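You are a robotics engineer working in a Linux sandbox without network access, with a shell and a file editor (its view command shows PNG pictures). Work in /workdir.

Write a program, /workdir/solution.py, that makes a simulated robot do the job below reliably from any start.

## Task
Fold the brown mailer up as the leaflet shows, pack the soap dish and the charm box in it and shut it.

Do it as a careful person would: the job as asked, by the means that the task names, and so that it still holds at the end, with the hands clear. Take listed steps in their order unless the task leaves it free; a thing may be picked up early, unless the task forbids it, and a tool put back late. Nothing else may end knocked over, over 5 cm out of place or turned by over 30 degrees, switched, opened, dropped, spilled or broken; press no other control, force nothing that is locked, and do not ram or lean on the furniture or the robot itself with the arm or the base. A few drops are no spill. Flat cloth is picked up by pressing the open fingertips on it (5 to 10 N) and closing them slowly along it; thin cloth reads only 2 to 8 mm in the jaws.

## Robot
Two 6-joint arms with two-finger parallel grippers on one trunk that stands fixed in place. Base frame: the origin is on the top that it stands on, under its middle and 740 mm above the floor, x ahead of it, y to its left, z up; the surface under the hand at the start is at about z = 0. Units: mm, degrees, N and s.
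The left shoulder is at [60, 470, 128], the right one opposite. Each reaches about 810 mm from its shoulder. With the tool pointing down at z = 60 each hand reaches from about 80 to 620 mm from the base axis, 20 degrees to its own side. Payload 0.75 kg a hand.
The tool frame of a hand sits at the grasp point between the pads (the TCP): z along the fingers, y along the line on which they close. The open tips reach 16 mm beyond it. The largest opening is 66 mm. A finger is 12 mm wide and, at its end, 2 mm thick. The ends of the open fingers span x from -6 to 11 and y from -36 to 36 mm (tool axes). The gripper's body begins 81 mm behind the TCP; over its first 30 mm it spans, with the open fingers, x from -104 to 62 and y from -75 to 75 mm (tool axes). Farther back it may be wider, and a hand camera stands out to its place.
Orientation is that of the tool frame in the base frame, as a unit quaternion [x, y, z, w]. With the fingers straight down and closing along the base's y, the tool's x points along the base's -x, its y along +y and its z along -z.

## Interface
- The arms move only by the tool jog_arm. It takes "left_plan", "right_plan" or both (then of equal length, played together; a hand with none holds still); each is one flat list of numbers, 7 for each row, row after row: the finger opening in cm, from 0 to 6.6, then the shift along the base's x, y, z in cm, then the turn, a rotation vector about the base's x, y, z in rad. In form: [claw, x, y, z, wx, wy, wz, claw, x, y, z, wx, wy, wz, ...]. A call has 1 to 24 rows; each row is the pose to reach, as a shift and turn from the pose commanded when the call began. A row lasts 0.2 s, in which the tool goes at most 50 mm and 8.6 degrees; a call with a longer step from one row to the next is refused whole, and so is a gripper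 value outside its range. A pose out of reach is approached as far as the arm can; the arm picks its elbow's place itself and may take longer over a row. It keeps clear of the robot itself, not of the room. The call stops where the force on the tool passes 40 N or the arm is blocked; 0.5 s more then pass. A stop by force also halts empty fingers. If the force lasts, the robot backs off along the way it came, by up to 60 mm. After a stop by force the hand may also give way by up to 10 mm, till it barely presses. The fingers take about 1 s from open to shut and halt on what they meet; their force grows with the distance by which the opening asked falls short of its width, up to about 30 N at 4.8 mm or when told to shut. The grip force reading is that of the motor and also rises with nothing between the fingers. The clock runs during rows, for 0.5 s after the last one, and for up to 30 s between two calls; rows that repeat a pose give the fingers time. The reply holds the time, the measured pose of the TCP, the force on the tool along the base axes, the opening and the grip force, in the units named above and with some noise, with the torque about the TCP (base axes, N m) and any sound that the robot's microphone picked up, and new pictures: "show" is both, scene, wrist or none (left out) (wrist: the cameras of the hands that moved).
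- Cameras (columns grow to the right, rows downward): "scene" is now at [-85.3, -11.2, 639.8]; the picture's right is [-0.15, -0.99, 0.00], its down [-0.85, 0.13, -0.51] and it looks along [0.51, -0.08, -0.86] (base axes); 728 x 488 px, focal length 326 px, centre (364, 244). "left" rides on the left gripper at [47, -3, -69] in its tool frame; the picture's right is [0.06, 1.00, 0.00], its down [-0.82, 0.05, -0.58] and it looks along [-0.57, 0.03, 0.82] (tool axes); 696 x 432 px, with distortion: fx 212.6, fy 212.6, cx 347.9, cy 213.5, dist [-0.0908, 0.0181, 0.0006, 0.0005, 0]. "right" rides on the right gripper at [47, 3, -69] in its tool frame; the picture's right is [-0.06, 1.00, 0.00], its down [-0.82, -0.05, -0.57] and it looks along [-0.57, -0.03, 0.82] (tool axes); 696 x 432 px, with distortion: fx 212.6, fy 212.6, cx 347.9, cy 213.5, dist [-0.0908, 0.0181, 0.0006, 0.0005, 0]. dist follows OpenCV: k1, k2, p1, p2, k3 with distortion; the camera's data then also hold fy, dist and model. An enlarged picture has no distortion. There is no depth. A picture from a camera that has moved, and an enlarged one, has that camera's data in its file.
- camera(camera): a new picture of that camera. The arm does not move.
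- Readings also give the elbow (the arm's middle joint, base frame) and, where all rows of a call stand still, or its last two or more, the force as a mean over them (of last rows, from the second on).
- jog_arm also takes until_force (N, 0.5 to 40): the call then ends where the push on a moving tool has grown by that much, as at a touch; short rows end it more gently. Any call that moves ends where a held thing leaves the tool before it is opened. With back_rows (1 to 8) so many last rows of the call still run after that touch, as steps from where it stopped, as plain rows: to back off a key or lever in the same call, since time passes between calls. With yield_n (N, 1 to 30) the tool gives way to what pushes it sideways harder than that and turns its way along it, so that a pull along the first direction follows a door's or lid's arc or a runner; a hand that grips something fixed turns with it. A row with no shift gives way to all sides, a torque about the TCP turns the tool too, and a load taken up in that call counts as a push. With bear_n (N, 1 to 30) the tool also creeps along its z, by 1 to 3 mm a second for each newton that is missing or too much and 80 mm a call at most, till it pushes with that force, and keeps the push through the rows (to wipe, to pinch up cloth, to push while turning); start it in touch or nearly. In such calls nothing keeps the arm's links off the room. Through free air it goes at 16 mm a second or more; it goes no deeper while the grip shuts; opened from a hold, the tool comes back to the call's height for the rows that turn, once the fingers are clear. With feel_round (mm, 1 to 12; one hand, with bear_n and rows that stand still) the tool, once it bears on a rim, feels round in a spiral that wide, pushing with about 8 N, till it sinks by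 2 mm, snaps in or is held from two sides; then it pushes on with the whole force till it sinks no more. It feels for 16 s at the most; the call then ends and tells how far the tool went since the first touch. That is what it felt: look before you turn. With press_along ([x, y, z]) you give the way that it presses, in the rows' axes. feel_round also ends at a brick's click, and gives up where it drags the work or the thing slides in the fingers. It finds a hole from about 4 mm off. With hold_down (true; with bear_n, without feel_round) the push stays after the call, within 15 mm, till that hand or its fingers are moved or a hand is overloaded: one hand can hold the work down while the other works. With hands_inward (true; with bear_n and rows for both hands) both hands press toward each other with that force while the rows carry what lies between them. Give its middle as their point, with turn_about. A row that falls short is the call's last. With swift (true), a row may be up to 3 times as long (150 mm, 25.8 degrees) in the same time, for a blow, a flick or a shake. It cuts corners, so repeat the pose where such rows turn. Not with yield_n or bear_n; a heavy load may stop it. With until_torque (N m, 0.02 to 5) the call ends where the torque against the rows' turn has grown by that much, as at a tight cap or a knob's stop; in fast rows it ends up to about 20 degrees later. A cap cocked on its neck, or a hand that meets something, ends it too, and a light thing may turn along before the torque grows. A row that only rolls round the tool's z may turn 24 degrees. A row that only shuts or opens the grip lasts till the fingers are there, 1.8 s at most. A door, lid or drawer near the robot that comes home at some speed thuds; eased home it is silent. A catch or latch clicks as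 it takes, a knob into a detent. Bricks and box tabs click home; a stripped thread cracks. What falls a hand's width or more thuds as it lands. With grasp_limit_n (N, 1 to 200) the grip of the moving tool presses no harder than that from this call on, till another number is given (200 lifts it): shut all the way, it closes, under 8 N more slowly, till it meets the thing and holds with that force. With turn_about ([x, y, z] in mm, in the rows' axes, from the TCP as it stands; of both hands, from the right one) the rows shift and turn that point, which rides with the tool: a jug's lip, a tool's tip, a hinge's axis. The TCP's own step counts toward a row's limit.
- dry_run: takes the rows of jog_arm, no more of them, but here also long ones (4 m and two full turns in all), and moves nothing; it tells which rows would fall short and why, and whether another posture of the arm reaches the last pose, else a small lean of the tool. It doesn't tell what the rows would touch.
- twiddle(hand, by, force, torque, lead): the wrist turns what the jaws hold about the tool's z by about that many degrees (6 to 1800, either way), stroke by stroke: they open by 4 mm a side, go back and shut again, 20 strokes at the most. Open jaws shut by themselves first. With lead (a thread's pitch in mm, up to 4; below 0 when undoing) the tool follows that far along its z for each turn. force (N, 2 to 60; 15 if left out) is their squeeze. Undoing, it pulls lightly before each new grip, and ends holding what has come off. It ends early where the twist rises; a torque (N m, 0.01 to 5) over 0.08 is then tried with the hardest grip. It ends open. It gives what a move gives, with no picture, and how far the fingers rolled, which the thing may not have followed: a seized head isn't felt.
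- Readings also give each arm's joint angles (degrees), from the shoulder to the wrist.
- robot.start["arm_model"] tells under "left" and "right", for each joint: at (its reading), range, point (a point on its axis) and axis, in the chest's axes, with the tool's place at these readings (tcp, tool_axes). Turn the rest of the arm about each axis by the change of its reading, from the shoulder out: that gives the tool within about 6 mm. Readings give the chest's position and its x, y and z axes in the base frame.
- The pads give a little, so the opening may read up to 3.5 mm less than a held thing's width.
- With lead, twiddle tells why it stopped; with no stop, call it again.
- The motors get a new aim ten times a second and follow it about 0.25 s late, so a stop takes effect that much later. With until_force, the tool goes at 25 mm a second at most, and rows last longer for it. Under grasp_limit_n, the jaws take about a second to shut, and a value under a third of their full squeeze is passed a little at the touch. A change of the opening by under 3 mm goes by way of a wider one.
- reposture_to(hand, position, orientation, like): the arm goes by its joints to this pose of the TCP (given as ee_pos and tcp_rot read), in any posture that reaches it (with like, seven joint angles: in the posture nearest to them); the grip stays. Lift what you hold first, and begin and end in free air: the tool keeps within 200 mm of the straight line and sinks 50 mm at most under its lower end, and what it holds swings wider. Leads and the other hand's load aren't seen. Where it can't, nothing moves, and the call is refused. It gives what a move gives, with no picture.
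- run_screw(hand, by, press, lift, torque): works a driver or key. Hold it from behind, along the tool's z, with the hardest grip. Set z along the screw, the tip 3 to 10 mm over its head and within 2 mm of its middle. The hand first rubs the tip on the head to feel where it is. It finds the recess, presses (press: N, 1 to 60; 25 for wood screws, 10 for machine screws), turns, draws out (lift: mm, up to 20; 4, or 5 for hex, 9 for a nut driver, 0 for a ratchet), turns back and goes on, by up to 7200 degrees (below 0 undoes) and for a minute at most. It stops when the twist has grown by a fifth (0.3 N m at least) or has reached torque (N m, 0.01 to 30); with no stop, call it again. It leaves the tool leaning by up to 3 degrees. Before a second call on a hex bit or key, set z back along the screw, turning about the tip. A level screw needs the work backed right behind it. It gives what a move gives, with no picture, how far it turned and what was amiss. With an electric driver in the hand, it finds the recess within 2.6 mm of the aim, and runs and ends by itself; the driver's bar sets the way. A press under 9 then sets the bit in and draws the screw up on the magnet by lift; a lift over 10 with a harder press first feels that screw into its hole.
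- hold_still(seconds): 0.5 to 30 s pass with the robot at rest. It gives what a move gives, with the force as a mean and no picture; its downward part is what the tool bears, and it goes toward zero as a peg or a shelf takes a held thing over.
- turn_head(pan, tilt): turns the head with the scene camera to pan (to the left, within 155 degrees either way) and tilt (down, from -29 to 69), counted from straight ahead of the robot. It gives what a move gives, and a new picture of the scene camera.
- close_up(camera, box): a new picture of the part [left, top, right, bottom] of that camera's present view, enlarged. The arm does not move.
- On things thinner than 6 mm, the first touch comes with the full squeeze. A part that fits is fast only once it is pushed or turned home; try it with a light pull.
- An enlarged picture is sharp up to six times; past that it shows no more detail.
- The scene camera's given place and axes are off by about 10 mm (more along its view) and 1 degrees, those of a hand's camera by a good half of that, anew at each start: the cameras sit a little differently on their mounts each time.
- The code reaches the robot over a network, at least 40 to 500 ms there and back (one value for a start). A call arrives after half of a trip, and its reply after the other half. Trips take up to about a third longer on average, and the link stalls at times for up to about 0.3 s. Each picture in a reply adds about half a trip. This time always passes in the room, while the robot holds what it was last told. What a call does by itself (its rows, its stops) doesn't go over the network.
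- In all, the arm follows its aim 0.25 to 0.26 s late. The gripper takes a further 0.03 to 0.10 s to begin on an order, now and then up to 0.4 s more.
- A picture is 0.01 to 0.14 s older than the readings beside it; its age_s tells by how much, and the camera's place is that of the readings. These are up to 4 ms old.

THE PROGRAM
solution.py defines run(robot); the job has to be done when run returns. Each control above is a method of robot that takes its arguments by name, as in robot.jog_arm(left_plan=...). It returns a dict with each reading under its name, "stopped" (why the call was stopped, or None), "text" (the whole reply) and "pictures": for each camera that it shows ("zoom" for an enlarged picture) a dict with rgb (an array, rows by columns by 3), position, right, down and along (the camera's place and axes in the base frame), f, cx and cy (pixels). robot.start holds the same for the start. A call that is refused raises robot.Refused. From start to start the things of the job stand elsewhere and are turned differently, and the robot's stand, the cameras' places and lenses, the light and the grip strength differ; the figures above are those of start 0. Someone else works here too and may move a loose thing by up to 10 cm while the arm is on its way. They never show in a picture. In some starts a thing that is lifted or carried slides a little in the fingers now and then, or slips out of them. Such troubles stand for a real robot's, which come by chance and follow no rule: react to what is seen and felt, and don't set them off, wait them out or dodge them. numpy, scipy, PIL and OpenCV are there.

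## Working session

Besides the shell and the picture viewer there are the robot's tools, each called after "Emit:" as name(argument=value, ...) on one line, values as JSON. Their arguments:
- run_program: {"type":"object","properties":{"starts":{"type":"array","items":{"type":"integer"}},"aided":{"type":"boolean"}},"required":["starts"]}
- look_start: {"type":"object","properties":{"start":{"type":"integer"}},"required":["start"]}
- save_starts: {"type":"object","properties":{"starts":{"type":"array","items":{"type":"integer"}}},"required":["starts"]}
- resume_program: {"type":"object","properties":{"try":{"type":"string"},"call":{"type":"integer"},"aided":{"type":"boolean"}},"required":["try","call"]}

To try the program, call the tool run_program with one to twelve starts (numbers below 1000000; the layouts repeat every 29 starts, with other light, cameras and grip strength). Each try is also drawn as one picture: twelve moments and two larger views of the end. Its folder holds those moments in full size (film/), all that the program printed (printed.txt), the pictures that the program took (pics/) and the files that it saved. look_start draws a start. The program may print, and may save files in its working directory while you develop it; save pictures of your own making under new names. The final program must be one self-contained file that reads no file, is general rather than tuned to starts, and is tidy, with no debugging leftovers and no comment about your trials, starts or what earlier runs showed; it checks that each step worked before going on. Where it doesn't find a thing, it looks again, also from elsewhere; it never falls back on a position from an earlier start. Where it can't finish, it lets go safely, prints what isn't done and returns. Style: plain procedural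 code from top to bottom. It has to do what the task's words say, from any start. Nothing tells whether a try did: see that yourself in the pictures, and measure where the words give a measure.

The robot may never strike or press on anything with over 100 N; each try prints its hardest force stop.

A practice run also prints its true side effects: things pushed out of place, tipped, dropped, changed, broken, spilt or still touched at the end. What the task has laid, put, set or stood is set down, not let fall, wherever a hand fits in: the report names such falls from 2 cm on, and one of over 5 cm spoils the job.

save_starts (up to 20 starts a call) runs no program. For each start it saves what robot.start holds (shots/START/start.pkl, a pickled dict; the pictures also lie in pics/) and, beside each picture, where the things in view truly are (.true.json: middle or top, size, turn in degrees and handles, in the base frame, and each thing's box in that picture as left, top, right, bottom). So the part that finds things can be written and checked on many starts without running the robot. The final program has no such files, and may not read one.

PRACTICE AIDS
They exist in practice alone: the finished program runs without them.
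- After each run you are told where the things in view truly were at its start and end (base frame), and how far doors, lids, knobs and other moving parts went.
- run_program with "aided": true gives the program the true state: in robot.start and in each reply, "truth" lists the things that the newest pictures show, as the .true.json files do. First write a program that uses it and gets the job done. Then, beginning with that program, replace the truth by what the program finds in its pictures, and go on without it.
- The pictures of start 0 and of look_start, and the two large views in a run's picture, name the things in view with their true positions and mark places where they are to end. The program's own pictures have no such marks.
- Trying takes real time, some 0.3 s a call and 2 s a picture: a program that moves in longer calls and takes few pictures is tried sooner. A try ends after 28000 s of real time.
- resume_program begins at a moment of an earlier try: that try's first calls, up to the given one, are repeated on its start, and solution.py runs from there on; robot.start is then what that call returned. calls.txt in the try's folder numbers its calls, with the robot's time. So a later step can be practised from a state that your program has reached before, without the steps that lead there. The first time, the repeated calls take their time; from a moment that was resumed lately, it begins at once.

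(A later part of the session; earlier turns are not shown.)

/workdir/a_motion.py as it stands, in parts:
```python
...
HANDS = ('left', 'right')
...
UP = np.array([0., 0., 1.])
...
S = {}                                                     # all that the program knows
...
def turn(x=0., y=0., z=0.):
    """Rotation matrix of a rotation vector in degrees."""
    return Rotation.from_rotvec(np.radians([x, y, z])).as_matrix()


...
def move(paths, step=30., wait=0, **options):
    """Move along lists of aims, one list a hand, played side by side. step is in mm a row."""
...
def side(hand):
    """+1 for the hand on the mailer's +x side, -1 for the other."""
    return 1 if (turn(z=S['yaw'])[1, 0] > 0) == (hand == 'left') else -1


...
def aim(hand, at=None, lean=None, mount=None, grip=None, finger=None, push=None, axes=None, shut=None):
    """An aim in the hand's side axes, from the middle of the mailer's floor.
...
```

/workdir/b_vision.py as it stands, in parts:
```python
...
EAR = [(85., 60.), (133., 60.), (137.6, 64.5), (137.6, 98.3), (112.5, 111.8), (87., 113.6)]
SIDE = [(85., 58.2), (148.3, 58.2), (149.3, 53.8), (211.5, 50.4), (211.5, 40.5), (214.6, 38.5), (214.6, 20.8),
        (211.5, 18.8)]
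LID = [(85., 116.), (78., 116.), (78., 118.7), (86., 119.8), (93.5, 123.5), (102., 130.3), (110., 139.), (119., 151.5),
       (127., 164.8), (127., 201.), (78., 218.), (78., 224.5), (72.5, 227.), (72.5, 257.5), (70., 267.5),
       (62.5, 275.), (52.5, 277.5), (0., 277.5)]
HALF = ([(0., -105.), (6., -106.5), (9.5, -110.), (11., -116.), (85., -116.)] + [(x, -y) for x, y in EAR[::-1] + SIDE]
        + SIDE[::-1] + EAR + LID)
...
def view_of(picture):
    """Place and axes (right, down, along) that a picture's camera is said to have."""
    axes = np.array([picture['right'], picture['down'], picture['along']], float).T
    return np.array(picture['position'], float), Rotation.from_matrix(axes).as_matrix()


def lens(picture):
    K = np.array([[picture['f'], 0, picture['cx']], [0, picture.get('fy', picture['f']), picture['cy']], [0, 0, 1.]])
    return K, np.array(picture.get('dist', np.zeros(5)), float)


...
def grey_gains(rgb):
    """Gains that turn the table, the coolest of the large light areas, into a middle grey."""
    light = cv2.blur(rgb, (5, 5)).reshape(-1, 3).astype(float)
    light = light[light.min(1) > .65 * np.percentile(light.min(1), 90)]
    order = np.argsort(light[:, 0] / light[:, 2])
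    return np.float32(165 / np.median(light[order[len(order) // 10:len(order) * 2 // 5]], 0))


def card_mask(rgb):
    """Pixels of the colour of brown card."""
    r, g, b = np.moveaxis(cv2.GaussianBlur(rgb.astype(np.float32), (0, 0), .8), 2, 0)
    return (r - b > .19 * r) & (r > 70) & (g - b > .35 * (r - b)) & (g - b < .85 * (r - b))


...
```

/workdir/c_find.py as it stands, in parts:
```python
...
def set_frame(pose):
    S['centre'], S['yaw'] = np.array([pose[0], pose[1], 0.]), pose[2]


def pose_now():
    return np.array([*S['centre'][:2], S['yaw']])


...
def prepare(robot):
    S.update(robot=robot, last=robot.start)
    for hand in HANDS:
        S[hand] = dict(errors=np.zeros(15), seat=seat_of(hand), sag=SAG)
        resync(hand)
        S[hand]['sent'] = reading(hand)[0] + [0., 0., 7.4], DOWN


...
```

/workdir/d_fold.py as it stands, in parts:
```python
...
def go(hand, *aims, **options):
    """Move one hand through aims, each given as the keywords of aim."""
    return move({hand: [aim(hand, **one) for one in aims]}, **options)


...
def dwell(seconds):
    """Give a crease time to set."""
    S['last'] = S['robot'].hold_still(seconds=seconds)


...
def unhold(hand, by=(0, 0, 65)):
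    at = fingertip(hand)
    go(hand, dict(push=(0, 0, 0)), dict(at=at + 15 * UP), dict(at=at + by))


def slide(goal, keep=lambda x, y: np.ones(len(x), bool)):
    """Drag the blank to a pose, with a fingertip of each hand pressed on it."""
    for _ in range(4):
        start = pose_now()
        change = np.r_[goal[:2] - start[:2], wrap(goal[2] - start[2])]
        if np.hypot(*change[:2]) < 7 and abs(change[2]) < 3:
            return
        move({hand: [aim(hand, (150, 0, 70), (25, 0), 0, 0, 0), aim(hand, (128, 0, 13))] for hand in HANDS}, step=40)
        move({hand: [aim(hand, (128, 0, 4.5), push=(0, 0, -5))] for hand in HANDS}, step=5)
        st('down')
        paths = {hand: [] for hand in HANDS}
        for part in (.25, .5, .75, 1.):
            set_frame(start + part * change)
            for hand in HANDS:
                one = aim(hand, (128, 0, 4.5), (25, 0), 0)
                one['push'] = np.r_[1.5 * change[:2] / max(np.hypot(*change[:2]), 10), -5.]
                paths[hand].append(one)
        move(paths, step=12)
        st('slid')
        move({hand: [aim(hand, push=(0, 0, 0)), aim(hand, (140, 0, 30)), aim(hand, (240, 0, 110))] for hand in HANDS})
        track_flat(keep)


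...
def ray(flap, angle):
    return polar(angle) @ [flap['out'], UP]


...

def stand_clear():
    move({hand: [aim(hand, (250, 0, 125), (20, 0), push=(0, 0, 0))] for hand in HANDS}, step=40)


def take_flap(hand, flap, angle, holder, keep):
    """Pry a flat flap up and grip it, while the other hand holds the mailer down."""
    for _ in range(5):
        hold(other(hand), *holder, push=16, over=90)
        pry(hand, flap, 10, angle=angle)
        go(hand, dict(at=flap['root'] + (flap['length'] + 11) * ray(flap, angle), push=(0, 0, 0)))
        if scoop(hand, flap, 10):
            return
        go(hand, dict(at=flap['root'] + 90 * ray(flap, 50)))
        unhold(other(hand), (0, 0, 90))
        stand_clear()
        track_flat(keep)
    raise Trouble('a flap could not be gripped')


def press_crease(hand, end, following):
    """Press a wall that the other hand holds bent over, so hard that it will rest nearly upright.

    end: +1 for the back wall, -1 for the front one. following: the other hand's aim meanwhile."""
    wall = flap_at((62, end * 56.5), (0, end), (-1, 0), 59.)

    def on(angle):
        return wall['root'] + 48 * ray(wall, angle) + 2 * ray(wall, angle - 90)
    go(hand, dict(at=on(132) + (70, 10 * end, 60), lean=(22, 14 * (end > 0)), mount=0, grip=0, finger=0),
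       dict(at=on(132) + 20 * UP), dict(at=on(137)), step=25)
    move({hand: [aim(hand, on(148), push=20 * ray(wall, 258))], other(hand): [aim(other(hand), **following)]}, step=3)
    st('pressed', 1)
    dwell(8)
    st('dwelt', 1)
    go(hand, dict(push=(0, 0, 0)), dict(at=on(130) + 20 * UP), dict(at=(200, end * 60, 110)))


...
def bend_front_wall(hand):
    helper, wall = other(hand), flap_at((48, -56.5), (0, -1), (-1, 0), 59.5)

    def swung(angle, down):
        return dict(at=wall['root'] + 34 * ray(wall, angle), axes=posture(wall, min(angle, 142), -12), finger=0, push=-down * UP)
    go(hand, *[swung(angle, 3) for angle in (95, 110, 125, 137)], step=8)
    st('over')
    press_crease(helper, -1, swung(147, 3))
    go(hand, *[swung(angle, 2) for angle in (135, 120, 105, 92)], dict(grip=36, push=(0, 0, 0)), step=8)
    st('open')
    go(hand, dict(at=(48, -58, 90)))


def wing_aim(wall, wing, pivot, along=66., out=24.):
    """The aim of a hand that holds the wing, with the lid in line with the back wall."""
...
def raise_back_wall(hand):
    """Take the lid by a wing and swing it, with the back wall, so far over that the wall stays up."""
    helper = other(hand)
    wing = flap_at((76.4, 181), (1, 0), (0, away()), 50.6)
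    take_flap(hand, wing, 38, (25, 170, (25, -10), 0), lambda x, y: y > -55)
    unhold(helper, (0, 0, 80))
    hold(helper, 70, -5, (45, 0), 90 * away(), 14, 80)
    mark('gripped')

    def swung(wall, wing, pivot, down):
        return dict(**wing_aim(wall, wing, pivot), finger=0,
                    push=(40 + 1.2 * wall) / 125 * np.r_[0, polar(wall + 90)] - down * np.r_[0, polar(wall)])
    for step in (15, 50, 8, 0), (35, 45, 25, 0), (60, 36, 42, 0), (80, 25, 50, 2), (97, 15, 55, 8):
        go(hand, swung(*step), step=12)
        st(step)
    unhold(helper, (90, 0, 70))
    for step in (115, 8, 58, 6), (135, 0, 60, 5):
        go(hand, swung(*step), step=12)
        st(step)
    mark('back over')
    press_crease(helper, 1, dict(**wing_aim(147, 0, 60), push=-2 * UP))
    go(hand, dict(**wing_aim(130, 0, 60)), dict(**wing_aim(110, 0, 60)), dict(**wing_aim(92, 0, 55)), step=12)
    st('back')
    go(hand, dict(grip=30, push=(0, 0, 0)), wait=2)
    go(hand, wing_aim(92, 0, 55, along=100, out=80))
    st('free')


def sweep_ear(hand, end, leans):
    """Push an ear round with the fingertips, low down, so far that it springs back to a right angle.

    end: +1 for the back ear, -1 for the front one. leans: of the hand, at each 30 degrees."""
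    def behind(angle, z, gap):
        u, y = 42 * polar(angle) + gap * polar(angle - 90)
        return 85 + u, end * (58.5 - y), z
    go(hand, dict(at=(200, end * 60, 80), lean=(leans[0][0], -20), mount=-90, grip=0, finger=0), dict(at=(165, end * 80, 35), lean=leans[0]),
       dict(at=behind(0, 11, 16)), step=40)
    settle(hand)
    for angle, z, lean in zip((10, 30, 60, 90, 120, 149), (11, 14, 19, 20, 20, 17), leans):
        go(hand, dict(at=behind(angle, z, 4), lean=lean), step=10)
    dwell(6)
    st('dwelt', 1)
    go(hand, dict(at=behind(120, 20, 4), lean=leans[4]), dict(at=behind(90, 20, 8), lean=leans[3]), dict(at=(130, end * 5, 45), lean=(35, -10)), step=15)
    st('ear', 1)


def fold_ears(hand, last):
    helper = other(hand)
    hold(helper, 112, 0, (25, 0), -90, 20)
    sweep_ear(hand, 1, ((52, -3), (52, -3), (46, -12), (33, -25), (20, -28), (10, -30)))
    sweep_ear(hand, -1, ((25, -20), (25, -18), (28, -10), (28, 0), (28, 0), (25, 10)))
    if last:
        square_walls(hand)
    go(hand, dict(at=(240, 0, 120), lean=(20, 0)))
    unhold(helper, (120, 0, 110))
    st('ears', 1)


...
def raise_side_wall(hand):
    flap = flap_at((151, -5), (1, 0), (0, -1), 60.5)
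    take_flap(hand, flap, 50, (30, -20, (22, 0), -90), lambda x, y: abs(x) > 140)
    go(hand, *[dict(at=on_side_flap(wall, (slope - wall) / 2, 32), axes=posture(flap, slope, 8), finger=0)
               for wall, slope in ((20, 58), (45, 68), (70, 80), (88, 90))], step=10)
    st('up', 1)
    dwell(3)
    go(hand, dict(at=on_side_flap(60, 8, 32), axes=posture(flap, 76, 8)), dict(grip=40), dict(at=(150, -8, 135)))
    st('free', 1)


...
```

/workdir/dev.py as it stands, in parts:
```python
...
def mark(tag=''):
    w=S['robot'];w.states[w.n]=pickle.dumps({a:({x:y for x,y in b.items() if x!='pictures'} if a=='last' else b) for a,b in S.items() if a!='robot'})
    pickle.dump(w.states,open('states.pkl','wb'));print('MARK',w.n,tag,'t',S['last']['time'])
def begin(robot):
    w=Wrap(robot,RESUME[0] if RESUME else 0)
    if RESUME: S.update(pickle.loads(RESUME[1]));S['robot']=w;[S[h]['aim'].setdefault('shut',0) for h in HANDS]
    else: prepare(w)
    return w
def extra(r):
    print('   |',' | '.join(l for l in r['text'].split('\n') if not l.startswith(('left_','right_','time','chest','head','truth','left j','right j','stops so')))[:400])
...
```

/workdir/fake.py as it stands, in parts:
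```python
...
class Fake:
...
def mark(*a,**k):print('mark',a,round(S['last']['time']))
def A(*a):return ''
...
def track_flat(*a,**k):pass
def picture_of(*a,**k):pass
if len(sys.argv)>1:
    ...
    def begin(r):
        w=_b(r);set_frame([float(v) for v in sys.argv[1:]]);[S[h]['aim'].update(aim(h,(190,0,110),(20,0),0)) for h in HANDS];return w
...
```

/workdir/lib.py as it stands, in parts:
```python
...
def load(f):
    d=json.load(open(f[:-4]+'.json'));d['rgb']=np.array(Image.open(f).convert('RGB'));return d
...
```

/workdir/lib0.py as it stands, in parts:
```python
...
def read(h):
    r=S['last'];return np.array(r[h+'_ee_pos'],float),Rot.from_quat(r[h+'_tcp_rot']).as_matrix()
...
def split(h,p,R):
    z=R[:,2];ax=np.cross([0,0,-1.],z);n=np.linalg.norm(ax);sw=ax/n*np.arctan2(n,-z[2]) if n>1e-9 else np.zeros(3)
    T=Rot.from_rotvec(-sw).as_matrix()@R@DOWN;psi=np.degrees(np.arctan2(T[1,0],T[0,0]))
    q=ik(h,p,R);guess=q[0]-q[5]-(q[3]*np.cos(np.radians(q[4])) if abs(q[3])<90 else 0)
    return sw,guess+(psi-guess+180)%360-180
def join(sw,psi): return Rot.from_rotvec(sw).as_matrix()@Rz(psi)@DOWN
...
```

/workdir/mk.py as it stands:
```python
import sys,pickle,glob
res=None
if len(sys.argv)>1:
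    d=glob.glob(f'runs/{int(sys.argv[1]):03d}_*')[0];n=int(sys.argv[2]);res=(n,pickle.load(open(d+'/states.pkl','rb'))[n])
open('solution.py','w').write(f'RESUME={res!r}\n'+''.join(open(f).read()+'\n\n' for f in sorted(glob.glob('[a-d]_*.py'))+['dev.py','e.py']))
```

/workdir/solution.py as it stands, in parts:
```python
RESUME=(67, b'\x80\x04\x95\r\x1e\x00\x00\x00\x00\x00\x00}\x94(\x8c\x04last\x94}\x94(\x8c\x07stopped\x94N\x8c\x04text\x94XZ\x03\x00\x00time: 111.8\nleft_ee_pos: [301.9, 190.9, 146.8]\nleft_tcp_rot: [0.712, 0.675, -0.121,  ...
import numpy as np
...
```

```bash
cd /workdir && cat > c_track.py <<'E'
# ---------------------------------------------------------------- following the mailer as it is folded

def mirrored(half):
    return list(half) + [(-x, y) for x, y in half[::-1]]


def panel_table():
    """For each panel of the blank: the panel it hangs on, a point of its hinge, the way out from it, its outline."""
    panels = {'front': ('floor', (0, -56.5), (0, -1), mirrored(HALF[:5] + [(85., -56.5)])),
              'back': ('floor', (0, 56.5), (0, 1), mirrored([(85., 56.5), (85., 116.)])),
              'lid': ('back', (0, 115.6), (0, 1), mirrored([(78., 115.), (78., 224.6)])),
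              'tuck': ('lid', (0, 224.6), (0, 1), mirrored([(72.5, 224.)] + LID[13:]))}
    for s in (1, -1):
        inner = [(154., 53.6)] + SIDE[3:]
        for name, parent, hinge, outline in (
                ('wing', 'lid', 76.4, LID[2:11]), ('back ear', 'back', 85., EAR + [(85., 113.6)]),
                ('front ear', 'front', 85., [(x, -y) for x, y in EAR + [(85., 113.6)]]),
                ('outer', 'floor', 88.3, [(87., 58.2), (148., 58.2), (148., -58.2), (87., -58.2)]),
                ('top', ('outer', s), 147.3, [(147., 53.8), (155., 53.8), (155., -53.8), (147., -53.8)]),
                ('inner', ('top', s), 154.2, inner + [(x, -y) for x, y in inner[::-1]])):
            panels[name, s] = parent, (s * hinge, 0), (s, 0), np.array(outline) * [s, 1]
    return panels


PANELS = panel_table()
FLOOR = np.array(mirrored([(88.3, -56.5), (88.3, 56.5)]))


def faces(angles):
    """Both faces of every panel, as polygons in the mailer's frame, with the creases at these angles."""
    frames, outlines = {'floor': (np.eye(3), 1.6 * UP)}, {'floor': FLOOR}
    for name, (parent, hinge, out, outline) in PANELS.items():
        (R, p), bend, hinge = frames[parent], turn(*angles[name] * np.cross([*out, 0.], UP)), np.array([*hinge, 0.])
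        frames[name], outlines[name] = (R @ bend, p + R @ (hinge - bend @ hinge)), np.array(outline)
    return [outlines[name] @ R.T[:2] + p + z * R[:, 2] for name, (R, p) in frames.items() for z in (-1.4, 1.4)]


def sighting(camera):
    """A new picture without its distortion: where it shows card, and where it shows anything but the robot."""
    picture, view = look(camera)
    K, dist = lens(picture)
    rgb = cv2.undistort(picture['rgb'], K, dist)
    card = card_mask(rgb)
    dark = cv2.morphologyEx(np.uint8((rgb.max(2) < 90) & ~card), cv2.MORPH_OPEN, np.ones((3, 3)))
    return dict(view=view, K=K, card=np.float32(card), valid=np.float32(cv2.dilate(dark, np.ones((5, 5))) == 0))


def shadow(sight, pose, polygons, shrink):
    """The mailer's silhouette in a picture, made smaller by this factor."""
    height, width = (int(size // shrink) for size in sight['card'].shape)
    place, axes = sight['view']
    local = (np.vstack(polygons) @ turn(z=pose[2]).T + [pose[0], pose[1], 0.] - place) @ axes
    local[:, 2] = np.maximum(local[:, 2], 10.)
    pixels = np.int32(np.rint(16 * (((local / local[:, 2:] @ sight['K'].T)[:, :2] + .5) * 2 / shrink - .5)))
    image, first = np.zeros((2 * height, 2 * width), np.uint8), 0
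    for polygon in polygons:
        cv2.fillPoly(image, [pixels[first:first + len(polygon)]], 255, shift=4)
        first += len(polygon)
    return np.float32(cv2.resize(image, (width, height), interpolation=cv2.INTER_AREA)) / 255


def shrunk(sight, key, shrink):
    if (key, shrink) not in sight:
        height, width = (size // shrink for size in sight[key].shape)
        sight[key, shrink] = cv2.resize(sight[key][:height * shrink, :width * shrink], (width, height),
                                        interpolation=cv2.INTER_AREA)
    return sight[key, shrink]


def differences(sights, pose, polygons, shrink):
    return [(shadow(sight, pose, polygons, shrink) - shrunk(sight, 'card', shrink)) * shrunk(sight, 'valid', shrink)
            for sight in sights]


def mismatch(sights, pose, polygons, shrink):
    """The number of pixels in which the silhouette and the pictures disagree."""
    return sum(abs(d).sum() for d in differences(sights, pose, polygons, shrink)) * shrink ** 2


def fit_mailer(sights, pose, angles, loose):
    """The pose and the crease angles that fit the pictures. loose: how far those creases may be off, in degrees."""
    names, polygons = [name for name in PANELS if angles[name] or name in loose], faces(angles)
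    steps = [np.array([x, y, yaw]) for x in range(-120, 121, 20) for y in range(-120, 121, 20)
             for yaw in range(-30, 31, 10)]
    pose = pose + min(steps, key=lambda step: mismatch(sights[:1], pose + step, polygons, 4) + 3 * abs(step).sum())
    spread = np.array([20., 20., 10.] + [loose.get(name, 3.) for name in names])
    prior = np.r_[pose, [angles[name] for name in names]]

    def misses(x, shrink):
        bent = faces({**angles, **dict(zip(names, x[3:]))})
        return np.concatenate([cv2.GaussianBlur(d, (0, 0), 1.5).ravel() for d in differences(sights, x, bent, shrink)])
    x = prior.copy()
    for shrink in (8, 8, 4, 4, 4, 2, 2, 2, 1, 1):
        r, nudges = misses(x, shrink), shrink * np.r_[1., 1., .5, np.full(len(names), 1.5)]
        J = np.array([(misses(x + d, shrink) - misses(x - d, shrink)) / 2 / d.sum() for d in np.diag(nudges)])
        w = .5 / shrink / (1 + (r / .4) ** 2) ** 2
        x -= np.linalg.solve((J * w) @ J.T + np.diag(spread ** -2), (J * w) @ r + (x - prior) / spread ** 2)
    return x[:3], {**angles, **dict(zip(names, x[3:]))}


def stand_clear():
    """Take both hands off to the sides, where their cameras see the mailer."""
    move({hand: [aim(hand, (225, -45, 125), (24, -14), -90, 0, 0, (0, 0, 0))] for hand in HANDS}, step=40, wait=1)


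def locate(loose=()):
    """Look at the mailer and bring its pose up to date. Gives the angles that its creases are seen at."""
    S['sights'] = [sighting(camera) for camera in ('scene',) + HANDS]
    pose, angles = fit_mailer(S['sights'], pose_now(), S['angles'], dict(loose))
    report(pose, angles, loose)
    set_frame(pose)
    return angles
E
cat >> dev.py <<'E'
def report(pose,angles,loose):
    t=[t for t in S['last'].get('truth',[]) if t['name']=='brown mailer']
    print('   locate',pose,pose-pose_now(),' '.join(f"{''.join(map(str,k))}={v:.0f}" for k,v in angles.items() if v),'| true',A(S['last']))
    n=S['robot'].n
    pickle.dump(dict(sights=[{k:(np.uint8(v) if k in('card','valid') else v) for k,v in s.items() if isinstance(k,str)} for s in S['sights']],pose=pose_now(),angles=S['angles'],loose=dict(loose),fit=(pose,angles),truth=A(S['last'])),open(f'loc{n}.pkl','wb'))
E
python3 - <<'E'
import re
s=open('/workdir/dev.py').read()
s=s.replace("for a,b in S.items() if a!='robot'","for a,b in S.items() if a not in('robot','sights')")
s=s.replace("    else: prepare(w)\n","    else: prepare(w)\n    S.setdefault('angles',dict.fromkeys(PANELS,0.))\n")
open('/workdir/dev.py','w').write(s)
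s=open('/workdir/d_fold.py').read()
a=s.index("def stand_clear");b=s.index("def take_flap");s=s[:a]+s[b:]
s=s.replace("def take_flap(hand, flap, angle, holder, keep)","def take_flap(hand, flap, angle, holder)").replace("        stand_clear()\n        track_flat(keep)","        stand_clear()\n        locate()")
s=s.replace(", 0), lambda x, y: y > -55)",", 0))").replace(", -90), lambda x, y: abs(x) > 140)",", -90))")
s=s.replace("def slide(goal, keep=lambda x, y: np.ones(len(x), bool)):","def slide(goal):")
s=s.replace("aim(hand, (140, 0, 30)), aim(hand, (240, 0, 110))] for hand in HANDS})\n        track_flat(keep)","aim(hand, (140, 0, 30)), aim(hand, (190, 0, 80))] for hand in HANDS})\n        stand_clear()\n        locate()")
s=s.replace("(150, 0, 70), (25, 0), 0, 0, 0), aim(hand, (128, 0, 13))","(160, 0, 70), (25, 0), -90, 0, 0), aim(hand, (128, 0, 13))").replace("aim(hand, (128, 0, 4.5), (25, 0), 0)","aim(hand, (128, 0, 4.5), (25, 0), -90)")
s=s.replace("(128, 0, ","(128, -8, ").replace("(140, 0, 30)), aim(hand, (190, 0, 80)","(140, -8, 30)), aim(hand, (190, -20, 80)").replace("(160, 0, 70), (25","(160, -8, 70), (25")
s=s.replace("push=20 * ray(wall, 258)","push=17 * ray(wall, 260)")
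a=s.index("    for step in (115, 8, 58, 6)");b=s.index("    st('back')")
s=s[:a]+"""    for wall, wing, down in (115, 8, 5), (135, 0, 3):
        go(hand, dict(**wing_aim(wall, wing, 60), push=-down * UP), step=12)
        st(wall)
    mark('back over')
    press_crease(helper, 1, dict(**wing_aim(146, 0, 60), push=-2 * UP))
    go(hand, *[wing_aim(wall, 0, 60) for wall in (130, 115, 100)], step=12)
"""+s[b:]
s=s.replace("wing_aim(92, 0, 55, along=100, out=80))\n    st('free')","wing_aim(95, 0, 55, along=100, out=80))\n    S['angles']['back'], S['angles']['wing', side(hand)] = 86., 12.\n    st('free')")
s=s.replace("    go(hand, dict(at=(48, -58, 90)))\n","    go(hand, dict(at=(48, -58, 90)))\n    S['angles']['front'] = 87.\n")
s=s.replace("""    dwell(8)
    st('dwelt', 1)
""","""    dwell(8)
    st('dwelt', 1)
    S['angles'].update({('back ear' if end > 0 else 'front ear', s): -13. for s in (1, -1)})
""")
s=s.replace("dict(at=(165, end * 80, 35), lean=leans[0]),\n       dict(at=behind(0, 11, 16)), step=40)","dict(at=(165, end * 95, 35), lean=leans[0]),\n       dict(at=behind(-22, 11, 16)), step=40)")
s=s.replace("    for angle, z, lean in zip((10, 30","    go(hand, dict(at=behind(-10, 11, 4)), step=10)\n    for angle, z, lean in zip((10, 30")
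s=s.replace("    st('ear', 1)\n","    S['angles']['back ear' if end > 0 else 'front ear', side(hand)] = 88.\n    st('ear', 1)\n")
s=s.replace("""    go(hand, dict(at=(240, 0, 120), lean=(20, 0)))
    unhold(helper, (120, 0, 110))
    st('ears', 1)""","""    unhold(helper, (60, -10, 70))
    stand_clear()
    locate({'front': 8, 'back': 8})""")
open('/workdir/d_fold.py','w').write(s)
s=open('/workdir/fake.py').read().replace("def picture_of","def locate(*a,**k):return S['angles']\ndef picture_of");open('/workdir/fake.py','w').write(s)
E
cat > e.py <<'E'
def run(robot):
    robot=begin(robot)
    S['angles'].update({'front':88.,('front ear',1):-13.,('front ear',-1):-13.})
    stand_clear();locate()
    raise_back_wall('left')
    stand_clear();locate({'back':8});mark('back wall')
    slide(np.array([235.,0,90]))
    mark('slid')
    fold_ears('right',0);mark('ears 1')
E
python3 mk.py 66 67 && python3 fake.py 2>&1 | grep -v "^mark"
cat > tl.py <<'E'
# offline tracker check: python3 tl.py RUN [call...]
import sys,glob,pickle,time
exec(''.join(open(f).read()+'\n\n' for f in sorted(glob.glob('[a-c]_*.py'))))
np.set_printoptions(precision=1,suppress=True,linewidth=200)
d=glob.glob(f'runs/{int(sys.argv[1]):03d}_*')[0];rows=[]
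for f in sorted(glob.glob(d+'/loc*.pkl'),key=lambda f:int(f.split('loc')[1][:-4])):
    if sys.argv[2:] and f.split('loc')[1][:-4] not in sys.argv[2:]: continue
    L=pickle.load(open(f,'rb'))
    for s in L['sights']:
        for k in('card','valid'): s[k]=np.float32(s[k])
    t=time.time();pose,ang=fit_mailer(L['sights'],L['pose'],L['angles'],L['loose'])
    print(f.split('/')[-1],pose,' '.join(f"{''.join(map(str,k))}={v:.0f}" for k,v in ang.items() if v),'|',L['truth'],'%.1fs'%(time.time()-t))
    row=[]
    for s in L['sights']:
        m=shadow(s,pose,faces(ang),1);im=np.dstack([m,s['card'],s['card']])*(.4+.6*s['valid'][...,None])+.15*s['valid'][...,None]
        row.append(np.uint8(np.clip(im,0,1)*255)[:432,:696])
    row[0]=cv2.resize(row[0][70:286,174:522],(696,432),interpolation=cv2.INTER_NEAREST)
    rows.append(np.hstack(row))
im=np.vstack(rows[-4:]);cv2.imwrite('v/a.png',cv2.resize(im,None,fx=.7,fy=.7,interpolation=cv2.INTER_AREA)[...,::-1])
E
python3 - <<'E'
import glob,time,pickle
exec(''.join(open(f).read()+'\n\n' for f in sorted(glob.glob('/workdir/[a-c]_*.py'))))
st=pickle.load(open('/workdir/shots/16/start.pkl','rb'))
def look(c):
    p=st['pictures'][c];return {**p,'rgb':p['rgb']*grey_gains(p['rgb'])},view_of(p)
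s=[sighting('scene')]*3;t=time.time()
a=dict.fromkeys(PANELS,0.);print(fit_mailer(s,np.array([270.,40,100]),a,{k:3 for k in PANELS})[0],time.time()-t)
E
```

```text
time 236.40000000000052
[205.03911717 -10.39402727  88.29093479] 1.8144962787628174
```

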